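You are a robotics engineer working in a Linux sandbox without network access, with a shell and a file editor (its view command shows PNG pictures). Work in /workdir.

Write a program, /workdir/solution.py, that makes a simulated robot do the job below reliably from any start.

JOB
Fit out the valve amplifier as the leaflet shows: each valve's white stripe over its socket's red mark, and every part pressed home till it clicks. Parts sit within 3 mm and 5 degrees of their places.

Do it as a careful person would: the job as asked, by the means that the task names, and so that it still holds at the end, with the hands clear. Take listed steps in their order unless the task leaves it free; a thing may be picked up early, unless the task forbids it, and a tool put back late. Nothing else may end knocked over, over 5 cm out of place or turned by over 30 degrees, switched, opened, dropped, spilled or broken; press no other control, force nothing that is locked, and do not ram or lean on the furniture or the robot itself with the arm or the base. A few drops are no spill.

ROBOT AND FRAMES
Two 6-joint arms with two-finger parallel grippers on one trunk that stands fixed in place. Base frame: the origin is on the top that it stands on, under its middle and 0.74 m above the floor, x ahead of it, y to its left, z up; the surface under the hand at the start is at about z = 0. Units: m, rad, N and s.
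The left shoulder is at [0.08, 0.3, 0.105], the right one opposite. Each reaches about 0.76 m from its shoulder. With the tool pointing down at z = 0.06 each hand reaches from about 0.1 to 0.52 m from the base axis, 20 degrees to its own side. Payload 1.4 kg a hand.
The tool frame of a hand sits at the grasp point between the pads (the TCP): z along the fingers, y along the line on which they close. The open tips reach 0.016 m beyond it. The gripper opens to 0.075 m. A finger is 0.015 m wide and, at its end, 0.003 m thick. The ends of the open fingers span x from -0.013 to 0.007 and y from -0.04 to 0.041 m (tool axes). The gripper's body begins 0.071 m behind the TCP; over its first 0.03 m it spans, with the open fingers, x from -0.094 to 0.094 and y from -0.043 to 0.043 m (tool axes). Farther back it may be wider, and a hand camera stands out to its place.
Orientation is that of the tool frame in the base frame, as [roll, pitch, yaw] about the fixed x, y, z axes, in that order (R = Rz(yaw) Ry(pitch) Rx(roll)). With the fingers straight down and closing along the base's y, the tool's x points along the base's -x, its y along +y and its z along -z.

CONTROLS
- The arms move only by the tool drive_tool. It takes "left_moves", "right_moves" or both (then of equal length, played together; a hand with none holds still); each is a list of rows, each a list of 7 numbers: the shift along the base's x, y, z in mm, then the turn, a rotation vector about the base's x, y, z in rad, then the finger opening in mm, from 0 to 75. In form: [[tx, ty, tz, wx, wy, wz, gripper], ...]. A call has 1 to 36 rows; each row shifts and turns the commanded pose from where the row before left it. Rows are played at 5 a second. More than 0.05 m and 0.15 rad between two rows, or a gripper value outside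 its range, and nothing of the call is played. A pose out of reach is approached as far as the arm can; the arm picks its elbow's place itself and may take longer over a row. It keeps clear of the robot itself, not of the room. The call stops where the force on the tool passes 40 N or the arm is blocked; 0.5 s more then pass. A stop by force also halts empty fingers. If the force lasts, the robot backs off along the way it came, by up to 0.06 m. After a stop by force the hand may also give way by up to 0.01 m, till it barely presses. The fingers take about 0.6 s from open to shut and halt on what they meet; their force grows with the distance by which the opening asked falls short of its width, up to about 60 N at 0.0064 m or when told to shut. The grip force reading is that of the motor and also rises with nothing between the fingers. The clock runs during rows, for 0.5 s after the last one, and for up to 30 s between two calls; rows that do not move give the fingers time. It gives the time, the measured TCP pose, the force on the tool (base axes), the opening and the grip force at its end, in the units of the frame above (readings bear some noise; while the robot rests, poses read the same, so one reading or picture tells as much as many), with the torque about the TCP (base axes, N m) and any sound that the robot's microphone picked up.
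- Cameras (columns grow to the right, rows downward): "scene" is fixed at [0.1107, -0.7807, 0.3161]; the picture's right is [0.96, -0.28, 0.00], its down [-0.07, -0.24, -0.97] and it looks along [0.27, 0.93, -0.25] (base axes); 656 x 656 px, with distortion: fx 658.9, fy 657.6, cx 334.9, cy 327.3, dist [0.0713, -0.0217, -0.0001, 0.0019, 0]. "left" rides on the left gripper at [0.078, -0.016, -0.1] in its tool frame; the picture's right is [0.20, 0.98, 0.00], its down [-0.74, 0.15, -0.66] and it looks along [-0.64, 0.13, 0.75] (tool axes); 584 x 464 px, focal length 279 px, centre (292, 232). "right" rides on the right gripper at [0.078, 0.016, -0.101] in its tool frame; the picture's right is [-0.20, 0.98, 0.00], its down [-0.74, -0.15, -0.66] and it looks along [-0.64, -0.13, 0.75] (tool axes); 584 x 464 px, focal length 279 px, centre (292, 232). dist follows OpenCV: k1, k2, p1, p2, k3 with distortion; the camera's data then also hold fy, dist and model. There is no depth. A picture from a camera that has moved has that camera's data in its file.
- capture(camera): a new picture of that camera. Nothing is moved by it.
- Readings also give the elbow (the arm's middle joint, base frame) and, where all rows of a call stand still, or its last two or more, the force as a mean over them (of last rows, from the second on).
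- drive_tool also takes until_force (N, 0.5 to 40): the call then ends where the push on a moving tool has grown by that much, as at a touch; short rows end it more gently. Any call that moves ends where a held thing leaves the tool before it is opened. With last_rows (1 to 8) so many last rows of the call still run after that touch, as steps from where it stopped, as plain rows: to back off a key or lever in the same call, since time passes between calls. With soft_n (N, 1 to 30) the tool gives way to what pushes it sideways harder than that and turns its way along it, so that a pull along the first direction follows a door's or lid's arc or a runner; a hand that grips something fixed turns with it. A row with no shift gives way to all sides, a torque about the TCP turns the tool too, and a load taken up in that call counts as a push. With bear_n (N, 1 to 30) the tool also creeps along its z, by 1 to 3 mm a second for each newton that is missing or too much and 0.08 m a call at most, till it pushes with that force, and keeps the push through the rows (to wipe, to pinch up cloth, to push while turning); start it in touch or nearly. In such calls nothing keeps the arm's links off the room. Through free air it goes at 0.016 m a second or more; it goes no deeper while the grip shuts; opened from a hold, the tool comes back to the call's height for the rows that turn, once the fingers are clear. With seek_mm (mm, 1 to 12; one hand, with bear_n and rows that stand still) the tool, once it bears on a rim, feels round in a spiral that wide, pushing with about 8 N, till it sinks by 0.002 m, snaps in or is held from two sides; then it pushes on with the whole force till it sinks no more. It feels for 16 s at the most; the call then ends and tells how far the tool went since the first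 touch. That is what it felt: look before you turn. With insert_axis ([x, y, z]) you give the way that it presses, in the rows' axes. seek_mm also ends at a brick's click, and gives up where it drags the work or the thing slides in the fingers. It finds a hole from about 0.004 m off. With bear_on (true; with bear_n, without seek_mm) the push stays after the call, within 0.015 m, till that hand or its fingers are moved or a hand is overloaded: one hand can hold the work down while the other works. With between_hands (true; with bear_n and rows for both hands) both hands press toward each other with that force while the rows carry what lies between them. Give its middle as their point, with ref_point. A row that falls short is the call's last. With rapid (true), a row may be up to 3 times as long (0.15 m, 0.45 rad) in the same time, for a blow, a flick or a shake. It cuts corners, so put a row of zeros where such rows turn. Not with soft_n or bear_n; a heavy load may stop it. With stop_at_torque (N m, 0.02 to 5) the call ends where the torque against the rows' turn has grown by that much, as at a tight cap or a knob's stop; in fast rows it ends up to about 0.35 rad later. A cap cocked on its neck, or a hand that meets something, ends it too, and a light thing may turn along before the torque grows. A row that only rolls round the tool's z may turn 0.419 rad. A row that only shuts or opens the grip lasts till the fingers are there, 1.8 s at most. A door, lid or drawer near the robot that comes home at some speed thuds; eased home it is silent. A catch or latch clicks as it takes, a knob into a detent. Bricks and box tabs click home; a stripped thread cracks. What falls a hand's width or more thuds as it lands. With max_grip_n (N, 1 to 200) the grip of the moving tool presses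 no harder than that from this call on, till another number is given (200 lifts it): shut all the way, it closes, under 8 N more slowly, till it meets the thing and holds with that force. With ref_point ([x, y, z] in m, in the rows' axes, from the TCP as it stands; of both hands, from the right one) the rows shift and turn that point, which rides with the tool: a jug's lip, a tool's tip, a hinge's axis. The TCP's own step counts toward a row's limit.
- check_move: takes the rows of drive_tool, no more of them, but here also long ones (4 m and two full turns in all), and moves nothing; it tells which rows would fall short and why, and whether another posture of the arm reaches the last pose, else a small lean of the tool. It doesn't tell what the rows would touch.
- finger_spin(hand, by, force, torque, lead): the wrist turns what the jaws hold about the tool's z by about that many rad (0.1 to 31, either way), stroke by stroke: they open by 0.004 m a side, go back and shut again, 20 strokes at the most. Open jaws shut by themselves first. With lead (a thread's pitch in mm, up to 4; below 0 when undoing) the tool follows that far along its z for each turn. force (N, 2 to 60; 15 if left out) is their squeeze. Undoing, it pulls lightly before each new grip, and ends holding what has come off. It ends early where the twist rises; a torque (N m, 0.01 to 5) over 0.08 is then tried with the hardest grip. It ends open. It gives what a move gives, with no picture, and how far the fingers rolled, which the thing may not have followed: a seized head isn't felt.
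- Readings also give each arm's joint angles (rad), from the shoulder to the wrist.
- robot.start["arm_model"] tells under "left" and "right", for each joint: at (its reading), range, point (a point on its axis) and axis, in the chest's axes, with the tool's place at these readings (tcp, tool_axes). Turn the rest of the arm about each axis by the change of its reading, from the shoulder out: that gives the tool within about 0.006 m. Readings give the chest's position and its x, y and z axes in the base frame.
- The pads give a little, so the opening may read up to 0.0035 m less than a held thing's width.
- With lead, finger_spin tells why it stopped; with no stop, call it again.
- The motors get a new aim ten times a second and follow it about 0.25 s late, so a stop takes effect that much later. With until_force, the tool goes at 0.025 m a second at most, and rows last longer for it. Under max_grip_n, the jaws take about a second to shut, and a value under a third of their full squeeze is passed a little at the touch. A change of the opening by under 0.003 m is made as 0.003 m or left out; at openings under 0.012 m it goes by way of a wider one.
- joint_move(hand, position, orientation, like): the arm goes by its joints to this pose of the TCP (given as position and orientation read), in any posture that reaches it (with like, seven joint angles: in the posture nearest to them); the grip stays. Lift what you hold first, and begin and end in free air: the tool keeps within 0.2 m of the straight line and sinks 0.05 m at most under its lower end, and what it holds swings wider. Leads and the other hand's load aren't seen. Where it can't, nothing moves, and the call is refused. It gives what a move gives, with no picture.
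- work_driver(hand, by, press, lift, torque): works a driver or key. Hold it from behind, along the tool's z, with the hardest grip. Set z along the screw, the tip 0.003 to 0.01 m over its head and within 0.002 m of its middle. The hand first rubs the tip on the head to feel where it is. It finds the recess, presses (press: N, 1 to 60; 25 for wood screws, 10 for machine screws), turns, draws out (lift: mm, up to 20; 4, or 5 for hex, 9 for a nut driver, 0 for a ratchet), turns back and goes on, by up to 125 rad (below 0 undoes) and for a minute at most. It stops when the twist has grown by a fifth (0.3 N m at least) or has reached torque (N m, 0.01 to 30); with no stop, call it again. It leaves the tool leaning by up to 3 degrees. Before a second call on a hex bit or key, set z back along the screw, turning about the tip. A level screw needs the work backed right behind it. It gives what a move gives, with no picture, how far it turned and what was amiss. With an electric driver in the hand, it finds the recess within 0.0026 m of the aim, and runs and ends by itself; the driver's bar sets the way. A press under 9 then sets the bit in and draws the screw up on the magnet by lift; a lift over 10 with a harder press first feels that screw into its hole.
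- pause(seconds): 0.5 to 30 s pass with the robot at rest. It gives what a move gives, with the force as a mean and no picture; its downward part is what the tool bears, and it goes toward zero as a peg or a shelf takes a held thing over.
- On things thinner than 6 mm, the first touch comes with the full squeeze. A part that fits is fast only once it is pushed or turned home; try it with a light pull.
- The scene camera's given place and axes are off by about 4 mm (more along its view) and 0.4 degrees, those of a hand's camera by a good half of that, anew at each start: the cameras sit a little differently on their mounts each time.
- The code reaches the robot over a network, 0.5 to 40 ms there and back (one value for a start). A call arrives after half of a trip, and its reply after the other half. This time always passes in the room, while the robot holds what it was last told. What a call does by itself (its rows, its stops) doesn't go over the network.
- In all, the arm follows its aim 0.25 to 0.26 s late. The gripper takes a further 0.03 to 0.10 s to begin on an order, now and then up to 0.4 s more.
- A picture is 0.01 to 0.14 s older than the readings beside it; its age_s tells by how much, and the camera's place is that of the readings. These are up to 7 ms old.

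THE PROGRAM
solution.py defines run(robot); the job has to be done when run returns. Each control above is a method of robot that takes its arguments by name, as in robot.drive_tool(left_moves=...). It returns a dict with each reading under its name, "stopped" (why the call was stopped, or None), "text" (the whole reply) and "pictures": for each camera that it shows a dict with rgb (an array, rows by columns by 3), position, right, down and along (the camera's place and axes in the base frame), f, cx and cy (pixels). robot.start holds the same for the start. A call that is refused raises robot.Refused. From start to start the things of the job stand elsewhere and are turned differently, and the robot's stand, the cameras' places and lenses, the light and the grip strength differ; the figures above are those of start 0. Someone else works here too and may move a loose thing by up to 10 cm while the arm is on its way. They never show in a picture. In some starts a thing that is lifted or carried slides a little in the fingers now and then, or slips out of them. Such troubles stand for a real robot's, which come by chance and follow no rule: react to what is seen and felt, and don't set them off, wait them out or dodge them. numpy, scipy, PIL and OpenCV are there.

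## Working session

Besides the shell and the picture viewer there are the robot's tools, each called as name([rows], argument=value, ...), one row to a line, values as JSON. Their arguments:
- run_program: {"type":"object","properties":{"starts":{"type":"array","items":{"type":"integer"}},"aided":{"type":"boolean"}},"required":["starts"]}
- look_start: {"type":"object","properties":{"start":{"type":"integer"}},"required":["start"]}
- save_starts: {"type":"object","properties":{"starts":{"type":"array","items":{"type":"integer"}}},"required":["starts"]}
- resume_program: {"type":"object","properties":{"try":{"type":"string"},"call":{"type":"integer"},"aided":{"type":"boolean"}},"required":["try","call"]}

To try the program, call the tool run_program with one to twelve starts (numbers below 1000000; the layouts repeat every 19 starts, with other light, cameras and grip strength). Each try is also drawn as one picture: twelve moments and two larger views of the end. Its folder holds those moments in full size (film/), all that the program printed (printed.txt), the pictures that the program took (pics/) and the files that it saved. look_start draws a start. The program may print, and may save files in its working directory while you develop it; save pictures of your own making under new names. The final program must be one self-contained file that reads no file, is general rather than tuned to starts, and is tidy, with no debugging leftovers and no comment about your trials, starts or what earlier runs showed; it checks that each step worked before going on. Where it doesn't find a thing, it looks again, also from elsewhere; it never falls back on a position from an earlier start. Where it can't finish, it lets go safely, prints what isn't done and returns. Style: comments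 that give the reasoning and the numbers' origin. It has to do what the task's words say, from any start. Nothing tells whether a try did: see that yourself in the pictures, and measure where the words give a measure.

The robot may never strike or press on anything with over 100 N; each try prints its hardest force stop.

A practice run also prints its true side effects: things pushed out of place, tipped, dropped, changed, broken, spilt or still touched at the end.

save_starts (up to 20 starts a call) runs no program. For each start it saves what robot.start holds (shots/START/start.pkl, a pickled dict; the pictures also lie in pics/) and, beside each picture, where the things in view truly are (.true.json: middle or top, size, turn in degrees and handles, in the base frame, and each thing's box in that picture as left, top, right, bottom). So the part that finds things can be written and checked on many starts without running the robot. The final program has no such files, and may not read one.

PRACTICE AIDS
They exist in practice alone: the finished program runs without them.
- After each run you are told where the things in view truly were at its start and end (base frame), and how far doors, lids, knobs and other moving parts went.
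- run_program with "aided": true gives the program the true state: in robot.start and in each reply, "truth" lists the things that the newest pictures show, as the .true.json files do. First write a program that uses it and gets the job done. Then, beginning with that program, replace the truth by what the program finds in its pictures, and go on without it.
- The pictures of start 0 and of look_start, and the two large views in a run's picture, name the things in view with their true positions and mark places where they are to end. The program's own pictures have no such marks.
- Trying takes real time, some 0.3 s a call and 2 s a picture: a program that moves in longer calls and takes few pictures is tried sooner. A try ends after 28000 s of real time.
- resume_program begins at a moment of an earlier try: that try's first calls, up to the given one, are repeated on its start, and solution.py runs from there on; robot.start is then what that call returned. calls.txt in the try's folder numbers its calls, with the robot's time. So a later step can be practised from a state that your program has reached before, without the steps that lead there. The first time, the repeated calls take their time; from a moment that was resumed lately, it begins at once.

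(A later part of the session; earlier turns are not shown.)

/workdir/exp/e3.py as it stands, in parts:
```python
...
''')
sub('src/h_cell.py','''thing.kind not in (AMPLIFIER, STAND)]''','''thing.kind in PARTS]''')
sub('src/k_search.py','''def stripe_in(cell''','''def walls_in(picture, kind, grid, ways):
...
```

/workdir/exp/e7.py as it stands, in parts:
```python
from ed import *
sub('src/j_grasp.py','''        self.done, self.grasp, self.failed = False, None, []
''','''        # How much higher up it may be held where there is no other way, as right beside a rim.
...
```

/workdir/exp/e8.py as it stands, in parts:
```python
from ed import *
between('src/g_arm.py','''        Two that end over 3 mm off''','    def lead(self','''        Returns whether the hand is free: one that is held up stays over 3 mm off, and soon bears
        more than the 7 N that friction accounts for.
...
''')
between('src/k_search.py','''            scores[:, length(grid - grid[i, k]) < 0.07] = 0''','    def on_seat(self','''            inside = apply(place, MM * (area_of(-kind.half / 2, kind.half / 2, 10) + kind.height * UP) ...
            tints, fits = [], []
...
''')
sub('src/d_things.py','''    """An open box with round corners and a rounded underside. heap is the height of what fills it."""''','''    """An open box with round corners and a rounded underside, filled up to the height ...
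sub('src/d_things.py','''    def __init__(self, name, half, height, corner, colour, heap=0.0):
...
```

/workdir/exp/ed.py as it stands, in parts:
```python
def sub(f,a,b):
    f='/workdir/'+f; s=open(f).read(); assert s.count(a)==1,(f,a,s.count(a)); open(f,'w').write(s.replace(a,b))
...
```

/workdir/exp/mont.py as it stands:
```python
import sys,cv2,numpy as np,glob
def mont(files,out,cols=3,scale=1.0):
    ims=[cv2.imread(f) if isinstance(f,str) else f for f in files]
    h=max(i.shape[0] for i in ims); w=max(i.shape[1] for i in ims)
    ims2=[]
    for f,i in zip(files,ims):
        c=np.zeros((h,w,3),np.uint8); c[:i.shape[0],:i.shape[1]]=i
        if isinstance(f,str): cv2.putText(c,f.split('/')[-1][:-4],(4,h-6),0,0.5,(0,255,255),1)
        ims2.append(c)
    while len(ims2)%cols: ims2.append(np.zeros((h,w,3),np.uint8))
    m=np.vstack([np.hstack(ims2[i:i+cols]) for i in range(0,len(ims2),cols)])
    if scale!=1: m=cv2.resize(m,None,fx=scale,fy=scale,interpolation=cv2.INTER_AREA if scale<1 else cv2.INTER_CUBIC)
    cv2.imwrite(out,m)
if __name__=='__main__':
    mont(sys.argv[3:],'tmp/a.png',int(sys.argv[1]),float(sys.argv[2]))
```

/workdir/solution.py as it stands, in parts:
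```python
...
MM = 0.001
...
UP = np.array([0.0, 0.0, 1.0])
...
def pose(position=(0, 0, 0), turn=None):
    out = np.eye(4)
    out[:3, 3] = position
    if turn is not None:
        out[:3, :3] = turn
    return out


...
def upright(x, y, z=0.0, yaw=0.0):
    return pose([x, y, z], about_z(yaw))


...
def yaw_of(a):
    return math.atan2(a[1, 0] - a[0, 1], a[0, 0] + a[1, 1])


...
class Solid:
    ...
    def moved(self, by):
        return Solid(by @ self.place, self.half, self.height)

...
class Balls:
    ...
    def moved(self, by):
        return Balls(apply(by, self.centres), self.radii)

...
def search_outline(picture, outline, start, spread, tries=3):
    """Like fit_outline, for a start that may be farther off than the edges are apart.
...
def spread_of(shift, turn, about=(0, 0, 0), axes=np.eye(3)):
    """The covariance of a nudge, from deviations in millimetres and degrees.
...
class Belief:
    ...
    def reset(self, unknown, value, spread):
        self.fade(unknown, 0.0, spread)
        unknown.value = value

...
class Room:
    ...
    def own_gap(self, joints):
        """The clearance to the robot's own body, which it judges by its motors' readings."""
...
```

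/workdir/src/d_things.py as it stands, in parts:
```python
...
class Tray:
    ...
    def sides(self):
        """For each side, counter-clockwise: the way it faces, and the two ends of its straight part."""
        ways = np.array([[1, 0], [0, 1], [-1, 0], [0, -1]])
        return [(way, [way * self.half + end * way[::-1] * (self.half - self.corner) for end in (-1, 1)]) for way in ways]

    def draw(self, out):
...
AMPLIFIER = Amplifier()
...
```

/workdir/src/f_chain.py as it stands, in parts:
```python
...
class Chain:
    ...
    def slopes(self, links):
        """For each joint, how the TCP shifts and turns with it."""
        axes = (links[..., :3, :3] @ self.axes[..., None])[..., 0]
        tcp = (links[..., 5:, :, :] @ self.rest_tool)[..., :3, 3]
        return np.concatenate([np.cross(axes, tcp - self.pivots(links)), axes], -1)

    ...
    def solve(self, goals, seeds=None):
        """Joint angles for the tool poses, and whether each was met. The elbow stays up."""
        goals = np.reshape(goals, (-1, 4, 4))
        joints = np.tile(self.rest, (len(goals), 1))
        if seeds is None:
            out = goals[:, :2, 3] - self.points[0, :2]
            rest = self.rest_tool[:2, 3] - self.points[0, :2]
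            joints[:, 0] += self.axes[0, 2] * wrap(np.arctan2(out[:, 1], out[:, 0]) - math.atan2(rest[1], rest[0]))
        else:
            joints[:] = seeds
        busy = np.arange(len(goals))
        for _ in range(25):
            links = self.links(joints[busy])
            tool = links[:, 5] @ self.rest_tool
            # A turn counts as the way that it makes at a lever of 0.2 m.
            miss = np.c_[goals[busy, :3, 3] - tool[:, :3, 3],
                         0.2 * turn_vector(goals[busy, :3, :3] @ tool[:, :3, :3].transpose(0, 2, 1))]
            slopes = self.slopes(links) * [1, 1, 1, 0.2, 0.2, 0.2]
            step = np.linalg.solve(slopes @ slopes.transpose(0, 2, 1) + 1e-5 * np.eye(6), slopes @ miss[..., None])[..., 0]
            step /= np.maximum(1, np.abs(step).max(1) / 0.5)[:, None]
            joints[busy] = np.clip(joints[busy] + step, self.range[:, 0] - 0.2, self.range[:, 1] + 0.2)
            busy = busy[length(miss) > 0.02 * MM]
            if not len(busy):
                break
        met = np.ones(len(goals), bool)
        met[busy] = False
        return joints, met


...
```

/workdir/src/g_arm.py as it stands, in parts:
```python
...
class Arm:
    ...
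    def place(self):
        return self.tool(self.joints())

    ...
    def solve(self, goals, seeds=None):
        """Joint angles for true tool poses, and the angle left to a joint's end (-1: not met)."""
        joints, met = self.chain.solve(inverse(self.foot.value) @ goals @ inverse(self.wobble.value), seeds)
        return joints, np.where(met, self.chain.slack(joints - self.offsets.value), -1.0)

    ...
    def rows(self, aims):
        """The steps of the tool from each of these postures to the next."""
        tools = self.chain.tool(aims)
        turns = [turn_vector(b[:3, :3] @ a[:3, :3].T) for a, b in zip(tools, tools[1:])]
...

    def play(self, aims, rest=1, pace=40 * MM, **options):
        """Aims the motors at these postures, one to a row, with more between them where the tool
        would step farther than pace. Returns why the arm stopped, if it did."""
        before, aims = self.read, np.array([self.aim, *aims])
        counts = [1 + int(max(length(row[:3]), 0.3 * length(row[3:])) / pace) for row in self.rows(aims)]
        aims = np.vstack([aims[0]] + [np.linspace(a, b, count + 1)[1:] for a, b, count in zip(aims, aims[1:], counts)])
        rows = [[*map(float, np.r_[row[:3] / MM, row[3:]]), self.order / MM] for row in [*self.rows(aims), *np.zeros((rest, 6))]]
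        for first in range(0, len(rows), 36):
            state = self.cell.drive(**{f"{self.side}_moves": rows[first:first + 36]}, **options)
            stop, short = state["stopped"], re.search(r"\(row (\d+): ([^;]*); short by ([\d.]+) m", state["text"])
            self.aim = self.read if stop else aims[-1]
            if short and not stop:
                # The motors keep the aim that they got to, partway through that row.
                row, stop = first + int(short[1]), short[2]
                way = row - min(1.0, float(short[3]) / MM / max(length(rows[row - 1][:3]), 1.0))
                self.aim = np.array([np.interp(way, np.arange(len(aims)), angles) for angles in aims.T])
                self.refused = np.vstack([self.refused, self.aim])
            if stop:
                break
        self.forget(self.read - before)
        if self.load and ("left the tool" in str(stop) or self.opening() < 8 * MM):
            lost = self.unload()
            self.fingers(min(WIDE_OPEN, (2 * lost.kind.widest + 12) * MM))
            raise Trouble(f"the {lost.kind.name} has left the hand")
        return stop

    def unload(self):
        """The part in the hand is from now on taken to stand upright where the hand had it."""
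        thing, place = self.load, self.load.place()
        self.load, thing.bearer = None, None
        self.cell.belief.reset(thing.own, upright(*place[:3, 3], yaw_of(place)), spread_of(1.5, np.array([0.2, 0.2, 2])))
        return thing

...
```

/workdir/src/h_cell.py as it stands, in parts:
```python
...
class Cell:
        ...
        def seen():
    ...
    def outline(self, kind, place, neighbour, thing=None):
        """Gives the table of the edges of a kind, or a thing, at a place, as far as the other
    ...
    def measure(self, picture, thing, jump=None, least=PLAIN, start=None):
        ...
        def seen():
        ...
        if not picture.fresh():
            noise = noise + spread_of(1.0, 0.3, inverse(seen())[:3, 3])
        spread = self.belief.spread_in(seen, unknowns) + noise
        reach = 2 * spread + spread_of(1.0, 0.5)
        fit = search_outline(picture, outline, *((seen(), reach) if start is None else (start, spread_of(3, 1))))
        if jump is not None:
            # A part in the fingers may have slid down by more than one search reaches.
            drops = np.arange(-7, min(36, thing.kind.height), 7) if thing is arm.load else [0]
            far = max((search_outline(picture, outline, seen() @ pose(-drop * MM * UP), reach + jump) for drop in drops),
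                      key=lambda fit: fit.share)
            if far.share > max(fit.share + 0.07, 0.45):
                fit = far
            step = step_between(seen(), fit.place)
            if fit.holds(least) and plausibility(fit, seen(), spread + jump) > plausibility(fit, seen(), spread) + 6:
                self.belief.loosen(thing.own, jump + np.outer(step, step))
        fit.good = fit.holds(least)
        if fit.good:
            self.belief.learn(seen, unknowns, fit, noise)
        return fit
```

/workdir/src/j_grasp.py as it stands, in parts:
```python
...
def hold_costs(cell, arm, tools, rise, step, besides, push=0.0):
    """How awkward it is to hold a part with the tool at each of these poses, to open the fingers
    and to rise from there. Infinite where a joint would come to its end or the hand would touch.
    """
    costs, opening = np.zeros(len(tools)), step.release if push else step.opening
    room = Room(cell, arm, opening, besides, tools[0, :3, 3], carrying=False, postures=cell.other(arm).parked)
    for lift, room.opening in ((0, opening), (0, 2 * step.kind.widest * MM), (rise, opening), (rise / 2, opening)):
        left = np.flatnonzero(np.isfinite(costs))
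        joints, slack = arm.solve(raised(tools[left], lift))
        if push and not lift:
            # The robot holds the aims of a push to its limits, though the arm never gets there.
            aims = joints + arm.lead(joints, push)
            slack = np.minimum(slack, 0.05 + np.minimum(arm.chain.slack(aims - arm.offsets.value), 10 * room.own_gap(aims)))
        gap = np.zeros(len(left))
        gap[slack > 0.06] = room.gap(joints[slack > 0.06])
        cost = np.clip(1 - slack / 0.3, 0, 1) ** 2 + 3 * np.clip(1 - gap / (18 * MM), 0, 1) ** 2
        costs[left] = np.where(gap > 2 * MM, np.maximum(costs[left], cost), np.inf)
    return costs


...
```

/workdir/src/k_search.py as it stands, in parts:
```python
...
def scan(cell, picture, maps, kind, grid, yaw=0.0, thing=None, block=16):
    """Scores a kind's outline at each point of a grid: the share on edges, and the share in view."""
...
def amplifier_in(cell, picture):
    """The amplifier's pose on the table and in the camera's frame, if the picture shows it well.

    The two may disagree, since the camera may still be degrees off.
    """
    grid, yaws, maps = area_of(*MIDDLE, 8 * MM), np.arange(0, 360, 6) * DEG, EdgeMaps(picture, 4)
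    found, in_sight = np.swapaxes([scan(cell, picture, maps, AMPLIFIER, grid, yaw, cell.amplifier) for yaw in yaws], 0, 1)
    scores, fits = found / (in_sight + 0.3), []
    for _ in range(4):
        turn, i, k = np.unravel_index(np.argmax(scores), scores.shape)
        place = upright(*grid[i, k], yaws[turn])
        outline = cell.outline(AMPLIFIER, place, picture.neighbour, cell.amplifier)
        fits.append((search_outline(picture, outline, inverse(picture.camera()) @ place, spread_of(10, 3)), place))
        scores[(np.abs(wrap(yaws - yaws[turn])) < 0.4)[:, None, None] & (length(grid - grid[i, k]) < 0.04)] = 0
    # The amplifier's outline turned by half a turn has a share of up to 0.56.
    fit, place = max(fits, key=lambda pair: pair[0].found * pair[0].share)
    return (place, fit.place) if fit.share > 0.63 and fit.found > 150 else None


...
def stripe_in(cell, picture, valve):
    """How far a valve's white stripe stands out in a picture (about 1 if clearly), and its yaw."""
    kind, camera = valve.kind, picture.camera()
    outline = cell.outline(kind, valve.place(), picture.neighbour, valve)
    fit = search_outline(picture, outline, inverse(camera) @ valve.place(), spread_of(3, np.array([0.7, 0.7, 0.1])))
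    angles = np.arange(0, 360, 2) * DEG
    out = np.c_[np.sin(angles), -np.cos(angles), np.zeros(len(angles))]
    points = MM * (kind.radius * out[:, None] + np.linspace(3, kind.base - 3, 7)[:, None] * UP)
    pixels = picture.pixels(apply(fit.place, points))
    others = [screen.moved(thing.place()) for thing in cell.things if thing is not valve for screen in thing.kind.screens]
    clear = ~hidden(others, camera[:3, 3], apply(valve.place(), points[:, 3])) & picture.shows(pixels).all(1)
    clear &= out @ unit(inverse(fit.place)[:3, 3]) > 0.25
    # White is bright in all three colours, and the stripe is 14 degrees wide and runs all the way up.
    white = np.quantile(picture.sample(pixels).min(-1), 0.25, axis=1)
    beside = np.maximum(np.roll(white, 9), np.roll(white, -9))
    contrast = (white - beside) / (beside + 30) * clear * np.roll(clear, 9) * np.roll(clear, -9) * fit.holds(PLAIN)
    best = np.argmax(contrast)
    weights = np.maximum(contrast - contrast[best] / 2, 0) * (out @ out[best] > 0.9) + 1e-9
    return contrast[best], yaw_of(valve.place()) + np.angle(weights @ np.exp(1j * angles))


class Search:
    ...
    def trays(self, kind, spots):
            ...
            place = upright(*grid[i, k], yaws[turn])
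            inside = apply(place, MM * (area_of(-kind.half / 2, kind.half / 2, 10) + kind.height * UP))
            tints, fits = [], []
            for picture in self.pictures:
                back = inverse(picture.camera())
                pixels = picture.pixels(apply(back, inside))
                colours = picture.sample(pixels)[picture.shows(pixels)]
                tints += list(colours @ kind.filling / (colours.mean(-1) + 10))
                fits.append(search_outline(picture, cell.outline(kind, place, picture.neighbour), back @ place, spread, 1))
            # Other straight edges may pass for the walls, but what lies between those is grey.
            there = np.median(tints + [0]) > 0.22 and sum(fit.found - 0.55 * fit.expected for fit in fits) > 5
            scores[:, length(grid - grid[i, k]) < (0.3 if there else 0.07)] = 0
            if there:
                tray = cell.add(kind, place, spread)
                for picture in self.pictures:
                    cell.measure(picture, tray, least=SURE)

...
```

```bash
cd /workdir/exp && python3 - <<'E'
from ed import *
sub('src/d_things.py',"""        return [(way, [way * self.half + end * way[::-1] * (self.half - self.corner) for end in (-1, 1)]) for way in ways]
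""","""        straight = self.half - self.corner
        return [(way, [way * self.half + end * way[::-1] * straight for end in (-1, 1)]) for way in ways]
""")
sub('src/f_chain.py',"""            step = np.linalg.solve(slopes @ slopes.transpose(0, 2, 1) + 1e-5 * np.eye(6), slopes @ miss[..., None])[..., 0]
""","""            damped = slopes @ slopes.transpose(0, 2, 1) + 1e-5 * np.eye(6)
            step = np.linalg.solve(damped, slopes @ miss[..., None])[..., 0]
""")
sub('src/g_arm.py',"""self.order / MM] for row in [*self.rows(aims), *np.zeros((rest, 6))]]
""","""self.order / MM]
                for row in [*self.rows(aims), *np.zeros((rest, 6))]]
""")
sub('src/g_arm.py',"""        self.cell.belief.reset(thing.own, upright(*place[:3, 3], yaw_of(place)), spread_of(1.5, np.array([0.2, 0.2, 2])))
""","""        spread = spread_of(1.5, np.array([0.2, 0.2, 2]))
        self.cell.belief.reset(thing.own, upright(*place[:3, 3], yaw_of(place)), spread)
""")
sub('src/h_cell.py',"""            far = max((search_outline(picture, outline, seen() @ pose(-drop * MM * UP), reach + jump) for drop in drops),
                      key=lambda fit: fit.share)
""","""            fits = [search_outline(picture, outline, seen() @ pose(-drop * MM * UP), reach + jump) for drop in drops]
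            far = max(fits, key=lambda fit: fit.share)
""")
sub('src/j_grasp.py',"""            slack = np.minimum(slack, 0.05 + np.minimum(arm.chain.slack(aims - arm.offsets.value), 10 * room.own_gap(aims)))
""","""            spare = np.minimum(arm.chain.slack(aims - arm.offsets.value), 10 * room.own_gap(aims))
            slack = np.minimum(slack, 0.05 + spare)
""")
sub('src/k_search.py',"""    found, in_sight = np.swapaxes([scan(cell, picture, maps, AMPLIFIER, grid, yaw, cell.amplifier) for yaw in yaws], 0, 1)
""","""    scans = [scan(cell, picture, maps, AMPLIFIER, grid, yaw, cell.amplifier) for yaw in yaws]
    found, in_sight = np.swapaxes(scans, 0, 1)
""")
sub('src/k_search.py',"""    others = [screen.moved(thing.place()) for thing in cell.things if thing is not valve for screen in thing.kind.screens]
""","""    others = [screen.moved(thing.place()) for thing in cell.things if thing is not valve
              for screen in thing.kind.screens]
""")
sub('src/k_search.py',"""                fits.append(search_outline(picture, cell.outline(kind, place, picture.neighbour), back @ place, spread, 1))
""","""                outline = cell.outline(kind, place, picture.neighbour)
                fits.append(search_outline(picture, outline, back @ place, spread, 1))
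""")
E
cd .. && python3 exp/build.py && cp solution.py exp/final_v2.py && awk 'length>120' solution.py | wc -l; grep -n "#" solution.py | grep -iE "start [0-9]|trial|earlier|run [0-9]|tried|observed|we saw" 
```

```text
0
```

run_program(starts=[2000,2001,2002,2003,2004,2005])

```text
start 2000: the program ran to its end; ended at 693 s after 348 calls; force stops 0; side effects: none; picture: runs/041_start2000/film.png
truly, at the start (base frame, m): valve amplifier middle [0.328, 0.073, 0.048], turned -179.0 degrees; large valve middle [0.463, 0.275, 0.059], turned -84.0 degrees; large valve middle [0.393, 0.268, 0.059], turned -84.0 degrees; small valve middle [0.324, 0.26, 0.044], turned -84.0 degrees; shield can middle [0.329, -0.287, 0.047], turned -90.0 degrees; valve guard middle [0.484, -0.287, 0.062], turned -90.0 degrees; valve guard middle [0.404, -0.287, 0.062], turned -90.0 degrees; volume knob middle [0.161, -0.301, 0.01], turned 9.0 degrees; balance knob middle [0.249, 0.252, 0.014], turned -84.0 degrees; valve tray middle [0.358, 0.264, 0.01], turned -84.0 degrees; guard tray middle [0.374, -0.287, 0.007], turned -90.0 degrees; teal t-shirt middle [0.369, -0.532, 0.05], its own corners (two of the hem, then the upper outer ends) [[0.326, -0.63, 0.006], [0.345, -0.598, 0.005], [0.409, -0.628, 0.035], [0.394, -0.628, 0.008]], the middle of its top edge [0.391, -0.473, 0.083], 12% lying open; washing basket middle [0.375, -0.528, 0.035], turned 180.0 degrees; amplifier leaflet middle [0.631, 0.014, 0.133], turned -90.0 degrees
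truly, at the end (base frame, m): valve amplifier middle [0.328, 0.073, 0.048], turned -179.0 degrees; large valve middle [0.26, 0.075, 0.102], turned -179.0 degrees; large valve middle [0.396, 0.078, 0.102], turned -179.0 degrees; small valve middle [0.328, 0.076, 0.087], turned -179.0 degrees; shield can middle [0.328, 0.077, 0.089], turned 12.0 degrees; valve guard middle [0.26, 0.075, 0.104], turned -58.0 degrees; valve guard middle [0.396, 0.078, 0.104], turned -58.0 degrees; volume knob middle [0.291, 0.128, 0.059], turned -109.0 degrees; balance knob middle [0.363, 0.129, 0.059], turned -1.0 degrees; teal t-shirt middle [0.369, -0.532, 0.05], its own corners (two of the hem, then the upper outer ends) [[0.326, -0.63, 0.006], [0.345, -0.598, 0.005], [0.409, -0.628, 0.035], [0.394, -0.628, 0.008]], the middle of its top edge [0.391, -0.473, 0.083], 12% lying open; washing basket middle [0.375, -0.528, 0.035], turned 180.0 degrees; valve tray middle [0.358, 0.264, 0.01], turned -84.0 degrees; guard tray middle [0.374, -0.287, 0.007], turned -90.0 degrees
All parts have clicked home.

start 2001: the program ran to its end; ended at 677 s after 340 calls; force stops 0; side effects: none; picture: runs/041_start2001/film.png
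truly, at the start (base frame, m): valve amplifier middle [0.375, 0.122, 0.048], turned -119.0 degrees; large valve middle [0.459, 0.371, 0.059], turned -93.0 degrees; large valve middle [0.389, 0.375, 0.059], turned -93.0 degrees; small valve middle [0.319, 0.379, 0.044], turned -93.0 degrees; shield can middle [0.325, -0.145, 0.047], turned -90.0 degrees; valve guard middle [0.48, -0.145, 0.062], turned -90.0 degrees; valve guard middle [0.4, -0.145, 0.062], turned -90.0 degrees; volume knob middle [0.116, -0.16, 0.01], turned -113.0 degrees; balance knob middle [0.244, 0.383, 0.014], turned -93.0 degrees; valve tray middle [0.354, 0.377, 0.01], turned -93.0 degrees; teal t-shirt middle [0.369, -0.432, 0.05], its own corners (two of the hem, then the upper outer ends) [[0.326, -0.53, 0.006], [0.345, -0.498, 0.005], [0.409, -0.528, 0.035], [0.394, -0.528, 0.008]], the middle of its top edge [0.391, -0.373, 0.083], 12% lying open; washing basket middle [0.375, -0.428, 0.035], turned 180.0 degrees; guard tray middle [0.37, -0.145, 0.007], turned -90.0 degrees; amplifier leaflet middle [0.622, 0.159, 0.133], turned -90.0 degrees
truly, at the end (base frame, m): valve amplifier middle [0.375, 0.122, 0.048], turned -119.0 degrees; large valve middle [0.339, 0.064, 0.102], turned -119.0 degrees; large valve middle [0.404, 0.183, 0.102], turned -119.0 degrees; shield can middle [0.372, 0.124, 0.089], turned -59.0 degrees; valve guard middle [0.339, 0.064, 0.104], turned -68.0 degrees; valve guard middle [0.405, 0.183, 0.104], turned -18.0 degrees; volume knob middle [0.309, 0.117, 0.059], turned -2.0 degrees; balance knob middle [0.344, 0.18, 0.059], turned -151.0 degrees; teal t-shirt middle [0.369, -0.432, 0.05], its own corners (two of the hem, then the upper outer ends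) [[0.326, -0.53, 0.006], [0.345, -0.498, 0.005], [0.409, -0.528, 0.035], [0.394, -0.528, 0.008]], the middle of its top edge [0.391, -0.373, 0.083], 12% lying open; valve tray middle [0.354, 0.377, 0.01], turned -93.0 degrees; washing basket middle [0.375, -0.428, 0.035], turned 180.0 degrees; guard tray middle [0.37, -0.145, 0.007], turned -90.0 degrees
All parts have clicked home.

start 2002: the program ran to its end; ended at 782 s after 384 calls; force stops 0; side effects: none; picture: runs/041_start2002/film.png
truly, at the start (base frame, m): valve amplifier middle [0.32, 0.173, 0.048], turned -102.0 degrees; large valve middle [0.467, 0.398, 0.059], turned -90.0 degrees; large valve middle [0.397, 0.398, 0.059], turned -90.0 degrees; small valve middle [0.327, 0.398, 0.044], turned -90.0 degrees; shield can middle [0.325, -0.145, 0.047], turned -90.0 degrees; valve guard middle [0.48, -0.145, 0.062], turned -90.0 degrees; valve guard middle [0.4, -0.145, 0.062], turned -90.0 degrees; volume knob middle [0.129, -0.158, 0.01], turned 112.0 degrees; balance knob middle [0.252, 0.399, 0.014], turned -90.0 degrees; teal t-shirt middle [0.369, -0.432, 0.05], its own corners (two of the hem, then the upper outer ends) [[0.326, -0.53, 0.006], [0.345, -0.498, 0.005], [0.409, -0.528, 0.035], [0.394, -0.528, 0.008]], the middle of its top edge [0.391, -0.373, 0.083], 12% lying open; washing basket middle [0.375, -0.428, 0.035], turned 180.0 degrees; guard tray middle [0.37, -0.145, 0.007], turned -90.0 degrees; valve tray middle [0.362, 0.398, 0.01], turned -90.0 degrees
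truly, at the end (base frame, m): valve amplifier middle [0.32, 0.173, 0.048], turned -102.0 degrees; large valve middle [0.302, 0.108, 0.102], turned -102.0 degrees; large valve middle [0.331, 0.241, 0.102], turned -102.0 degrees; small valve middle [0.316, 0.174, 0.087], turned -102.0 degrees; shield can middle [0.316, 0.174, 0.089], turned -67.0 degrees; valve guard middle [0.302, 0.108, 0.104], turned -57.0 degrees; valve guard middle [0.331, 0.241, 0.104], turned -54.0 degrees; volume knob middle [0.258, 0.15, 0.059], turned -70.0 degrees; balance knob middle [0.273, 0.221, 0.059], turned 127.0 degrees; teal t-shirt middle [0.369, -0.432, 0.05], its own corners (two of the hem, then the upper outer ends) [[0.326, -0.53, 0.006], [0.345, -0.498, 0.005], [0.409, -0.528, 0.035], [0.394, -0.528, 0.008]], the middle of its top edge [0.391, -0.373, 0.083], 12% lying open; washing basket middle [0.375, -0.428, 0.035], turned 180.0 degrees; valve tray middle [0.362, 0.398, 0.01], turned -90.0 degrees; guard tray middle [0.37, -0.145, 0.007], turned -90.0 degrees
Looking again, since the first guard has slid in the fingers.
All parts have clicked home.

start 2003: the program ran to its end; ended at 729 s after 369 calls; force stops 0; side effects: none; picture: runs/041_start2003/film.png
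truly, at the start (base frame, m): valve amplifier middle [0.317, 0.012, 0.048], turned -164.0 degrees; large valve middle [0.461, 0.268, 0.059], turned -83.0 degrees; large valve middle [0.391, 0.259, 0.059], turned -83.0 degrees; small valve middle [0.322, 0.251, 0.044], turned -83.0 degrees; shield can middle [0.31, -0.261, 0.047], turned -83.0 degrees; valve guard middle [0.464, -0.243, 0.062], turned -83.0 degrees; valve guard middle [0.385, -0.249, 0.062], turned -84.0 degrees; volume knob middle [0.226, -0.357, 0.01], turned 5.0 degrees; balance knob middle [0.247, 0.242, 0.014], turned -83.0 degrees; guard tray middle [0.355, -0.256, 0.007], turned -83.0 degrees; valve tray middle [0.356, 0.255, 0.01], turned -83.0 degrees; teal t-shirt middle [0.369, -0.532, 0.05], its own corners (two of the hem, then the upper outer ends) [[0.326, -0.63, 0.006], [0.345, -0.598, 0.005], [0.409, -0.628, 0.035], [0.394, -0.628, 0.008]], the middle of its top edge [0.391, -0.473, 0.083], 12% lying open; washing basket middle [0.375, -0.528, 0.035], turned 180.0 degrees; amplifier leaflet middle [0.629, 0.035, 0.133], turned -90.0 degrees
truly, at the end (base frame, m): valve amplifier middle [0.316, 0.012, 0.048], turned -164.0 degrees; large valve middle [0.25, -0.003, 0.102], turned -164.0 degrees; large valve middle [0.38, 0.035, 0.102], turned -164.0 degrees; small valve middle [0.315, 0.016, 0.087], turned -164.0 degrees; shield can middle [0.315, 0.016, 0.089], turned -76.0 degrees; valve guard middle [0.25, -0.002, 0.104], turned -16.0 degrees; valve guard middle [0.381, 0.035, 0.104], turned -37.0 degrees; volume knob middle [0.266, 0.056, 0.059], turned 143.0 degrees; balance knob middle [0.336, 0.076, 0.059], turned -17.0 degrees; teal t-shirt middle [0.369, -0.532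, 0.05], its own corners (two of the hem, then the upper outer ends) [[0.326, -0.63, 0.006], [0.345, -0.598, 0.005], [0.409, -0.628, 0.035], [0.394, -0.628, 0.008]], the middle of its top edge [0.391, -0.473, 0.083], 12% lying open; washing basket middle [0.375, -0.528, 0.035], turned 180.0 degrees; valve tray middle [0.356, 0.255, 0.01], turned -83.0 degrees; guard tray middle [0.355, -0.256, 0.007], turned -83.0 degrees
All parts have clicked home.

start 2004: the program ran to its end; ended at 730 s after 349 calls; force stops 0; side effects: none; picture: runs/041_start2004/film.png
truly, at the start (base frame, m): valve amplifier middle [0.374, 0.005, 0.048], turned 8.0 degrees; large valve middle [0.452, 0.305, 0.059], turned -94.0 degrees; large valve middle [0.382, 0.309, 0.059], turned -94.0 degrees; small valve middle [0.312, 0.314, 0.044], turned -94.0 degrees; shield can middle [0.316, -0.25, 0.047], turned -85.0 degrees; valve guard middle [0.471, -0.237, 0.062], turned -85.0 degrees; valve guard middle [0.388, -0.243, 0.062], turned -91.0 degrees; volume knob middle [0.251, -0.255, 0.014], turned -85.0 degrees; balance knob middle [0.237, 0.318, 0.014], turned -94.0 degrees; valve tray middle [0.347, 0.312, 0.01], turned -94.0 degrees; guard tray middle [0.361, -0.246, 0.007], turned -85.0 degrees; teal t-shirt middle [0.369, -0.532, 0.05], its own corners (two of the hem, then the upper outer ends) [[0.326, -0.63, 0.006], [0.345, -0.598, 0.005], [0.409, -0.628, 0.035], [0.394, -0.628, 0.008]], the middle of its top edge [0.391, -0.473, 0.083], 12% lying open; washing basket middle [0.375, -0.528, 0.035], turned 180.0 degrees; amplifier leaflet middle [0.625, 0.03, 0.133], turned -90.0 degrees
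truly, at the end (base frame, m): valve amplifier middle [0.374, 0.005, 0.048], turned 9.0 degrees; large valve middle [0.441, 0.011, 0.102], turned 9.0 degrees; large valve middle [0.307, -0.009, 0.102], turned 9.0 degrees; shield can middle [0.374, 0.001, 0.089], turned 14.0 degrees; valve guard middle [0.441, 0.011, 0.104], turned -45.0 degrees; valve guard middle [0.307, -0.009, 0.104], turned -81.0 degrees; volume knob middle [0.417, -0.045, 0.059], turned -63.0 degrees; balance knob middle [0.346, -0.056, 0.059], turned -145.0 degrees; teal t-shirt middle [0.369, -0.532, 0.05], its own corners (two of the hem, then the upper outer ends) [[0.326, -0.63, 0.006], [0.345, -0.598, 0.005], [0.409, -0.628, 0.035], [0.394, -0.628, 0.008]], the middle of its top edge [0.391, -0.473, 0.083], 12% lying open; valve tray middle [0.347, 0.311, 0.01], turned -94.0 degrees; washing basket middle [0.375, -0.528, 0.035], turned 180.0 degrees; guard tray middle [0.361, -0.246, 0.007], turned -85.0 degrees
Looking again, since the silver knob is not where it was.
All parts have clicked home.

start 2005: the program ran to its end; ended at 587 s after 301 calls; force stops 0; side effects: none; picture: runs/041_start2005/film.png
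truly, at the start (base frame, m): valve amplifier middle [0.325, 0.083, 0.048], turned -45.0 degrees; large valve middle [0.446, 0.391, 0.059], turned -81.0 degrees; large valve middle [0.376, 0.38, 0.059], turned -81.0 degrees; small valve middle [0.307, 0.369, 0.044], turned -81.0 degrees; shield can middle [0.325, -0.145, 0.047], turned -90.0 degrees; valve guard middle [0.48, -0.145, 0.062], turned -90.0 degrees; valve guard middle [0.4, -0.145, 0.062], turned -90.0 degrees; volume knob middle [0.245, -0.142, 0.014], turned -107.0 degrees; balance knob middle [0.233, 0.356, 0.014], turned -81.0 degrees; valve tray middle [0.342, 0.374, 0.01], turned -81.0 degrees; teal t-shirt middle [0.369, -0.432, 0.05], its own corners (two of the hem, then the upper outer ends) [[0.326, -0.53, 0.006], [0.345, -0.498, 0.005], [0.409, -0.528, 0.035], [0.394, -0.528, 0.008]], the middle of its top edge [0.391, -0.373, 0.083], 12% lying open; washing basket middle [0.375, -0.428, 0.035], turned 180.0 degrees; guard tray middle [0.37, -0.145, 0.007], turned -90.0 degrees; amplifier leaflet middle [0.625, 0.13, 0.133], turned -90.0 degrees
truly, at the end (base frame, m): valve amplifier middle [0.325, 0.083, 0.048], turned -45.0 degrees; large valve middle [0.37, 0.032, 0.102], turned -45.0 degrees; large valve middle [0.274, 0.128, 0.102], turned -45.0 degrees; small valve middle [0.322, 0.08, 0.087], turned -45.0 degrees; shield can middle [0.322, 0.08, 0.089], turned -35.0 degrees; valve guard middle [0.37, 0.032, 0.104], turned -55.0 degrees; valve guard middle [0.274, 0.128, 0.104], turned -45.0 degrees; volume knob middle [0.31, 0.018, 0.059], turned 108.0 degrees; balance knob middle [0.26, 0.069, 0.059], turned 125.0 degrees; teal t-shirt middle [0.369, -0.432, 0.05], its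 own corners (two of the hem, then the upper outer ends) [[0.326, -0.53, 0.006], [0.345, -0.498, 0.005], [0.409, -0.528, 0.035], [0.394, -0.528, 0.008]], the middle of its top edge [0.391, -0.373, 0.083], 12% lying open; valve tray middle [0.342, 0.374, 0.01], turned -81.0 degrees; washing basket middle [0.375, -0.428, 0.035], turned 180.0 degrees; guard tray middle [0.37, -0.145, 0.007], turned -90.0 degrees
All parts have clicked home.
```

```bash
cd /workdir; for s in 2004 2002; do ls runs/041_start$s/pics/*.png | xargs -n1 basename | sed 's/.png//;s/_left/L/;s/_right/R/' | tr '\n' ' '; echo; ls runs/041_start$s/film | tr '\n' ' '; echo; done
```

```text
000L 000R 000_scene 005L 007R 010L 013L 017R 019R 023L 027R 031L 035R 040L 043L 047R 050R 054L 056L 060R 065L 069L 072L 077L 082L 083R 088L 089R 107L 110L 116L 122L 123R 129L 130R 151L 155L 161L 166L 167R 174L 175R 191R 194R 198R 203R 204L 211R 212L 228R 232R 236R 240R 241L 245R 246L 265R 268R 274R 278R 280L 284R 285L 300L 303L 307L 312L 313R 320L 321R 335R 339R 342L 346R 348R 351R 354R 362R 366R 367L 374R 375L 
00_0s.png 01_34s.png 02_90s.png 03_115s.png 04_157s.png 05_217s.png 06_258s.png 07_320s.png 08_400s.png 09_495s.png 10_613s.png 11_730s.png 
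000L 000R 000_scene 005L 008R 010L 013L 017R 019R 023L 026L 030R 033R 037L 040L 042L 044L 047L 050L 053L 059L 064L 065R 070L 071R 088L 091L 100L 105L 106R 114L 115R 132L 135L 141L 145L 146R 151L 152R 167L 172L 179L 184L 185R 191L 192R 208L 214L 219L 224L 225R 230L 246L 250R 252R 255L 259R 261R 264L 268R 271L 273L 277R 280R 284R 288R 289L 296R 297L 312R 319R 324R 328R 329L 337R 338L 359L 362L 366L 370L 371R 377L 378R 392L 396L 405L 409L 410R 413L 414R 
00_0s.png 01_35s.png 02_90s.png 03_141s.png 04_179s.png 05_223s.png 06_264s.png 07_330s.png 08_414s.png 09_524s.png 10_656s.png 11_782s.png 
```

```bash
cd /workdir && python3 - <<'E'
import sys; sys.path.insert(0,'exp')
from mont import *
a='runs/041_start2004/pics/'; b='runs/041_start2002/pics/'
fs=[a+'335_right.png',a+'351_right.png',a+'354_right.png',b+'208_left.png',b+'214_left.png',b+'219_left.png',b+'224_left.png',b+'230_left.png']
ims=[((cv2.imread(f)[::-1,::-1]/255)**0.7*255).astype(np.uint8) for f in fs]
ims.insert(3,cv2.imread('runs/041_start2004/film/00_0s.png'))
ims=[np.ascontiguousarray(i) for i in ims]
mont(ims,'tmp/a.png',3,0.85)
E
```

```text
(no output)
```

View /workdir/tmp/a.png

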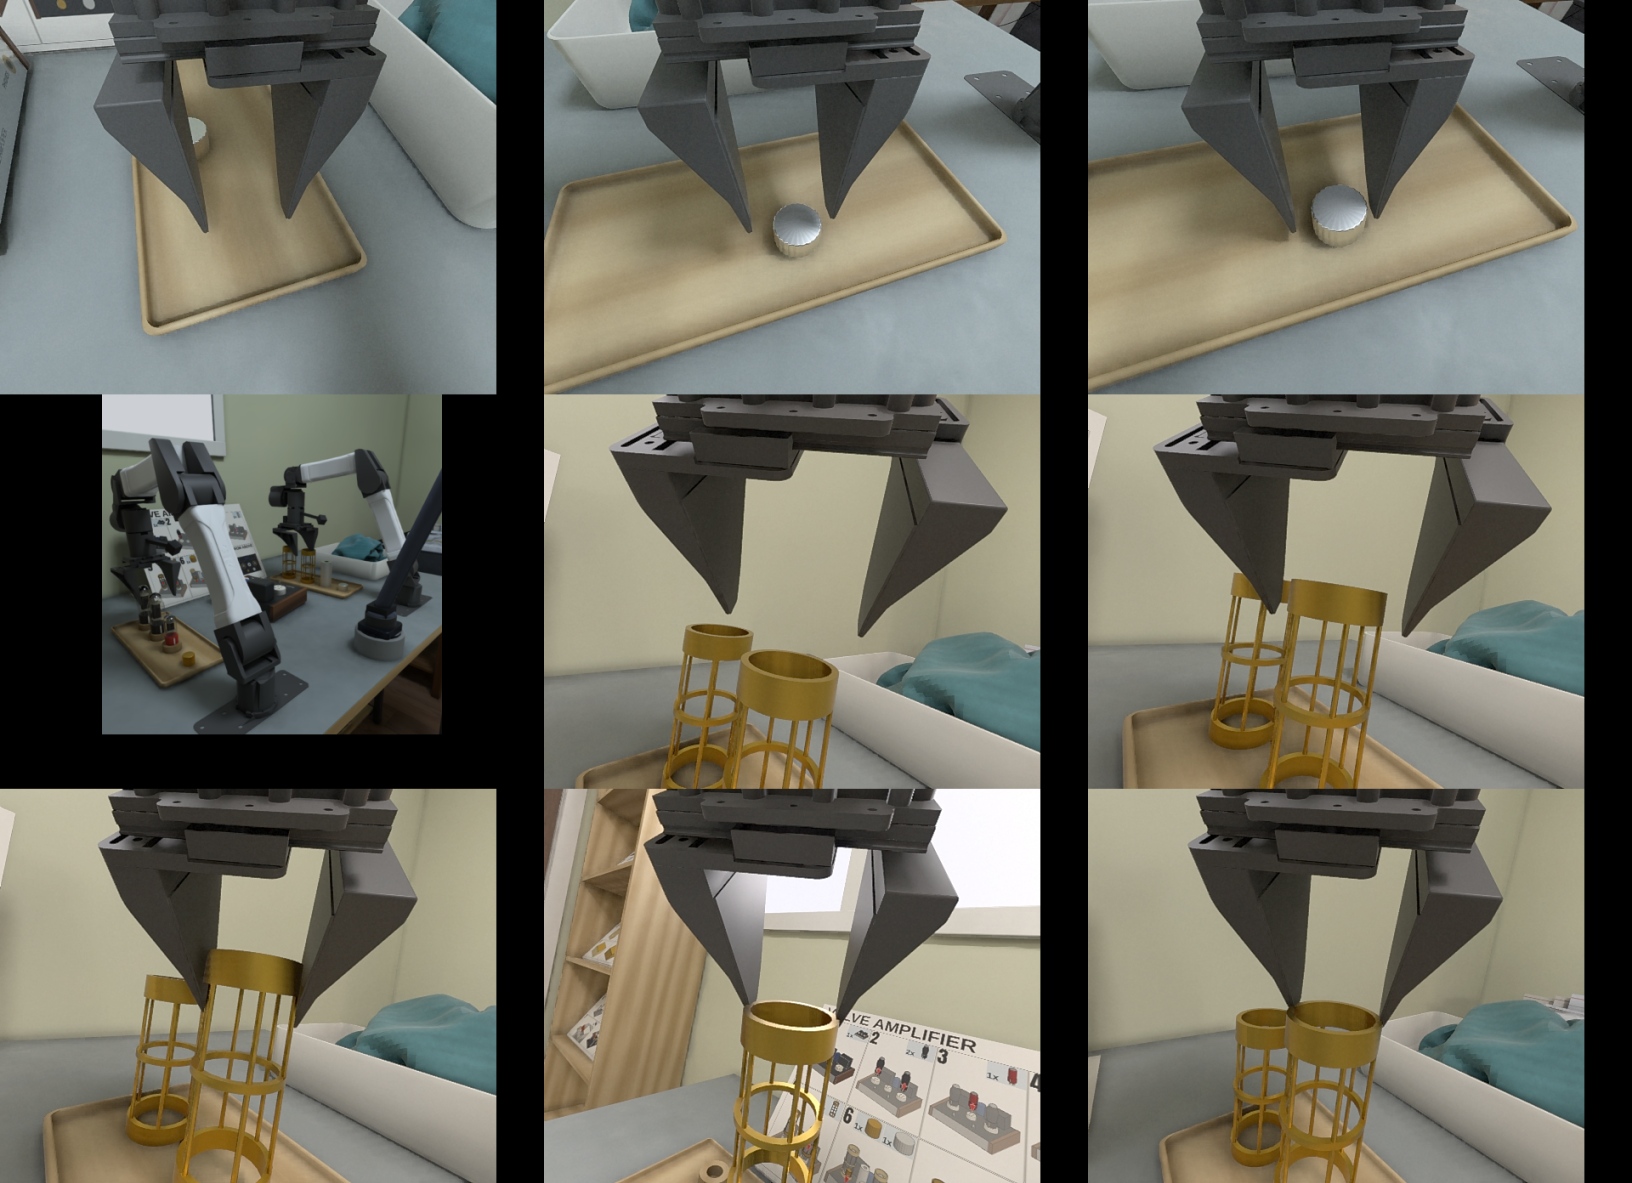

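```bash
cd /workdir && grep -H "TROUBLE" runs/*/log.txt 2>/dev/null | grep -E "left the hand|slid|does not show where" | cut -c1-210; grep -H "slid\|left the hand" runs/*/printed.txt | cut -c1-150
```

```text
runs/020_start0/log.txt:== TROUBLE ('the guard has left the hand',) ['run', 'fit_part', 'take', 'go', 'move', 'play']
runs/025_start101/log.txt:== TROUBLE ('the volume knob has slid in the fingers',) ['run', 'fit_part', 'take', 'check_hold']
runs/035_start141/log.txt:== TROUBLE ('the volume knob has slid in the fingers',) ['run', 'fit_part', 'take', 'check_hold']
runs/035_start141/log.txt:== TROUBLE ('the volume knob has slid in the fingers',) ['run', 'fit_part', 'take', 'check_hold']
runs/037_start150/log.txt:== TROUBLE ('the shield can has slid in the fingers',) ['run', 'fit_part', 'take', 'check_hold']
runs/038_start198/log.txt:== TROUBLE ('the silver knob has left the hand',) ['run', 'fit_part', 'choose', 'relay', 'carry_to', 'travel', 'follow', 'move', 'play']
runs/020_start0/printed.txt:At the first guard: the guard has left the hand.
runs/025_start101/printed.txt:At the volume knob: the volume knob has slid in the fingers.
runs/035_start141/printed.txt:Looking again, since the volume knob has slid in the fingers.
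runs/035_start141/printed.txt:Looking again, since the volume knob has slid in the fingers.
runs/037_start150/printed.txt:Looking again, since the shield can has slid in the fingers.
runs/038_start198/printed.txt:Looking again, since the silver knob has left the hand.
runs/039_start1004/printed.txt:Looking again, since the second guard has slid in the fingers.
runs/040_start1008/printed.txt:Looking again, since the shield can has slid in the fingers.
runs/041_start2002/printed.txt:Looking again, since the first guard has slid in the fingers.
```

```bash
cd /workdir && ls exp | tr '\n' ' '; cat exp/rp.py; ls runs | sed 's/_.*//' | sort | uniq -c | awk '{printf "%s:%s ",$2,$1}'
```

```text
armerr.py armerr2.py ba.py base.py build.py cal_amp.py cal_amp2.py cal_finger.py cal_parts.py cal_parts2.py calib.py dev.py e1.py e2.py e3.py e4.py e5.py e6.py e7.py e8.py ed.py final_v1.py final_v2.py fr.py fr2.py fr3.py holdana.py holdset.py holdtest.py kin.py lib.py mont.py ortho.py p1.py p2.py p3.py p4.py p5.py plot.py rp.py rp1.py rp2.py rp3.py rp4.py rp5.py rp6.py rp7.py rp8.py rp9.py self1.py self2.py self3.py self4.py self5.py self6.py self7.py self8.py show.sh sim.py sim2.py sim3.py sim4.py sum.py t1.py t10.py t11.py t2.py t3.py t4.py t5.py t6.py t7.py t8.py t9.py tr1.py tr2.py tr3.py from lib import *
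import time,json
_d=open('/workdir/exp/dev.py').read()
def say(*a): print(*a)
exec(_d[_d.index('U6='):_d.index('#HOOKS')])
class Rep:
    def __init__(s,run):
        s.pics=pickle.load(open(glob.glob(f'/workdir/runs/{run}/log.pkl')[0],'rb')); n=int(run.split('start')[1])%19
        s.start=dict(pickle.load(open(f'/workdir/shots/{n}/start.pkl','rb')))
        for side in ('left','right'):
            j=json.load(open(f'/workdir/runs/{run}/pics/000_{side}.json')); s.start['pictures'][side]={**s.start['pictures'][side],**{k:v for k,v in j.items() if k in s.start['pictures'][side] and k!='rgb'}}
        s.truth=[]
    def capture(s,camera): return s.cur
def replay(run):
    """yields shots; the amplifier is put in from truth and measured in each"""
    r=Rep(run); cell=Cell(r)
    def shots():
        for i,(n,cam,reply,last) in enumerate(r.pics):
            arm=cell.arms[cam=='right']; before=[a.read for a in cell.arms]
            cell.state=last; [a.take_readings() for a in cell.arms]; r.cur=reply; r.truth=reply['truth']
            for a,b in zip(cell.arms,before): a.forget(a.read-b)
            if i<2:
                p=Picture(reply['pictures'][cam]); cell.belief.reset(arm.lens,inverse(arm.chain.tool(arm.read))@p.read,LENS_SPREAD)
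                cell.find_fingers(arm)
            else:
                p=Shot(cell,arm); p.n=n; p.truth=reply['truth']; yield p
    return r,cell,shots()
def true_amp(r):
    return true_place([t for _,_,x,_ in r.pics for t in x['truth'] if t['name']=='valve amplifier'][0],AMPLIFIER)
002:1 003:1 004:1 005:1 006:1 007:4 008:1 009:1 010:2 011:1 012:3 013:1 014:1 015:1 016:1 017:1 018:1 019:7 020:1 021:1 022:1 023:1 024:1 025:4 026:6 027:1 028:1 029:8 030:6 031:1 032:1 033:6 034:6 035:6 036:6 037:6 038:6 039:6 040:6 041:6 
```

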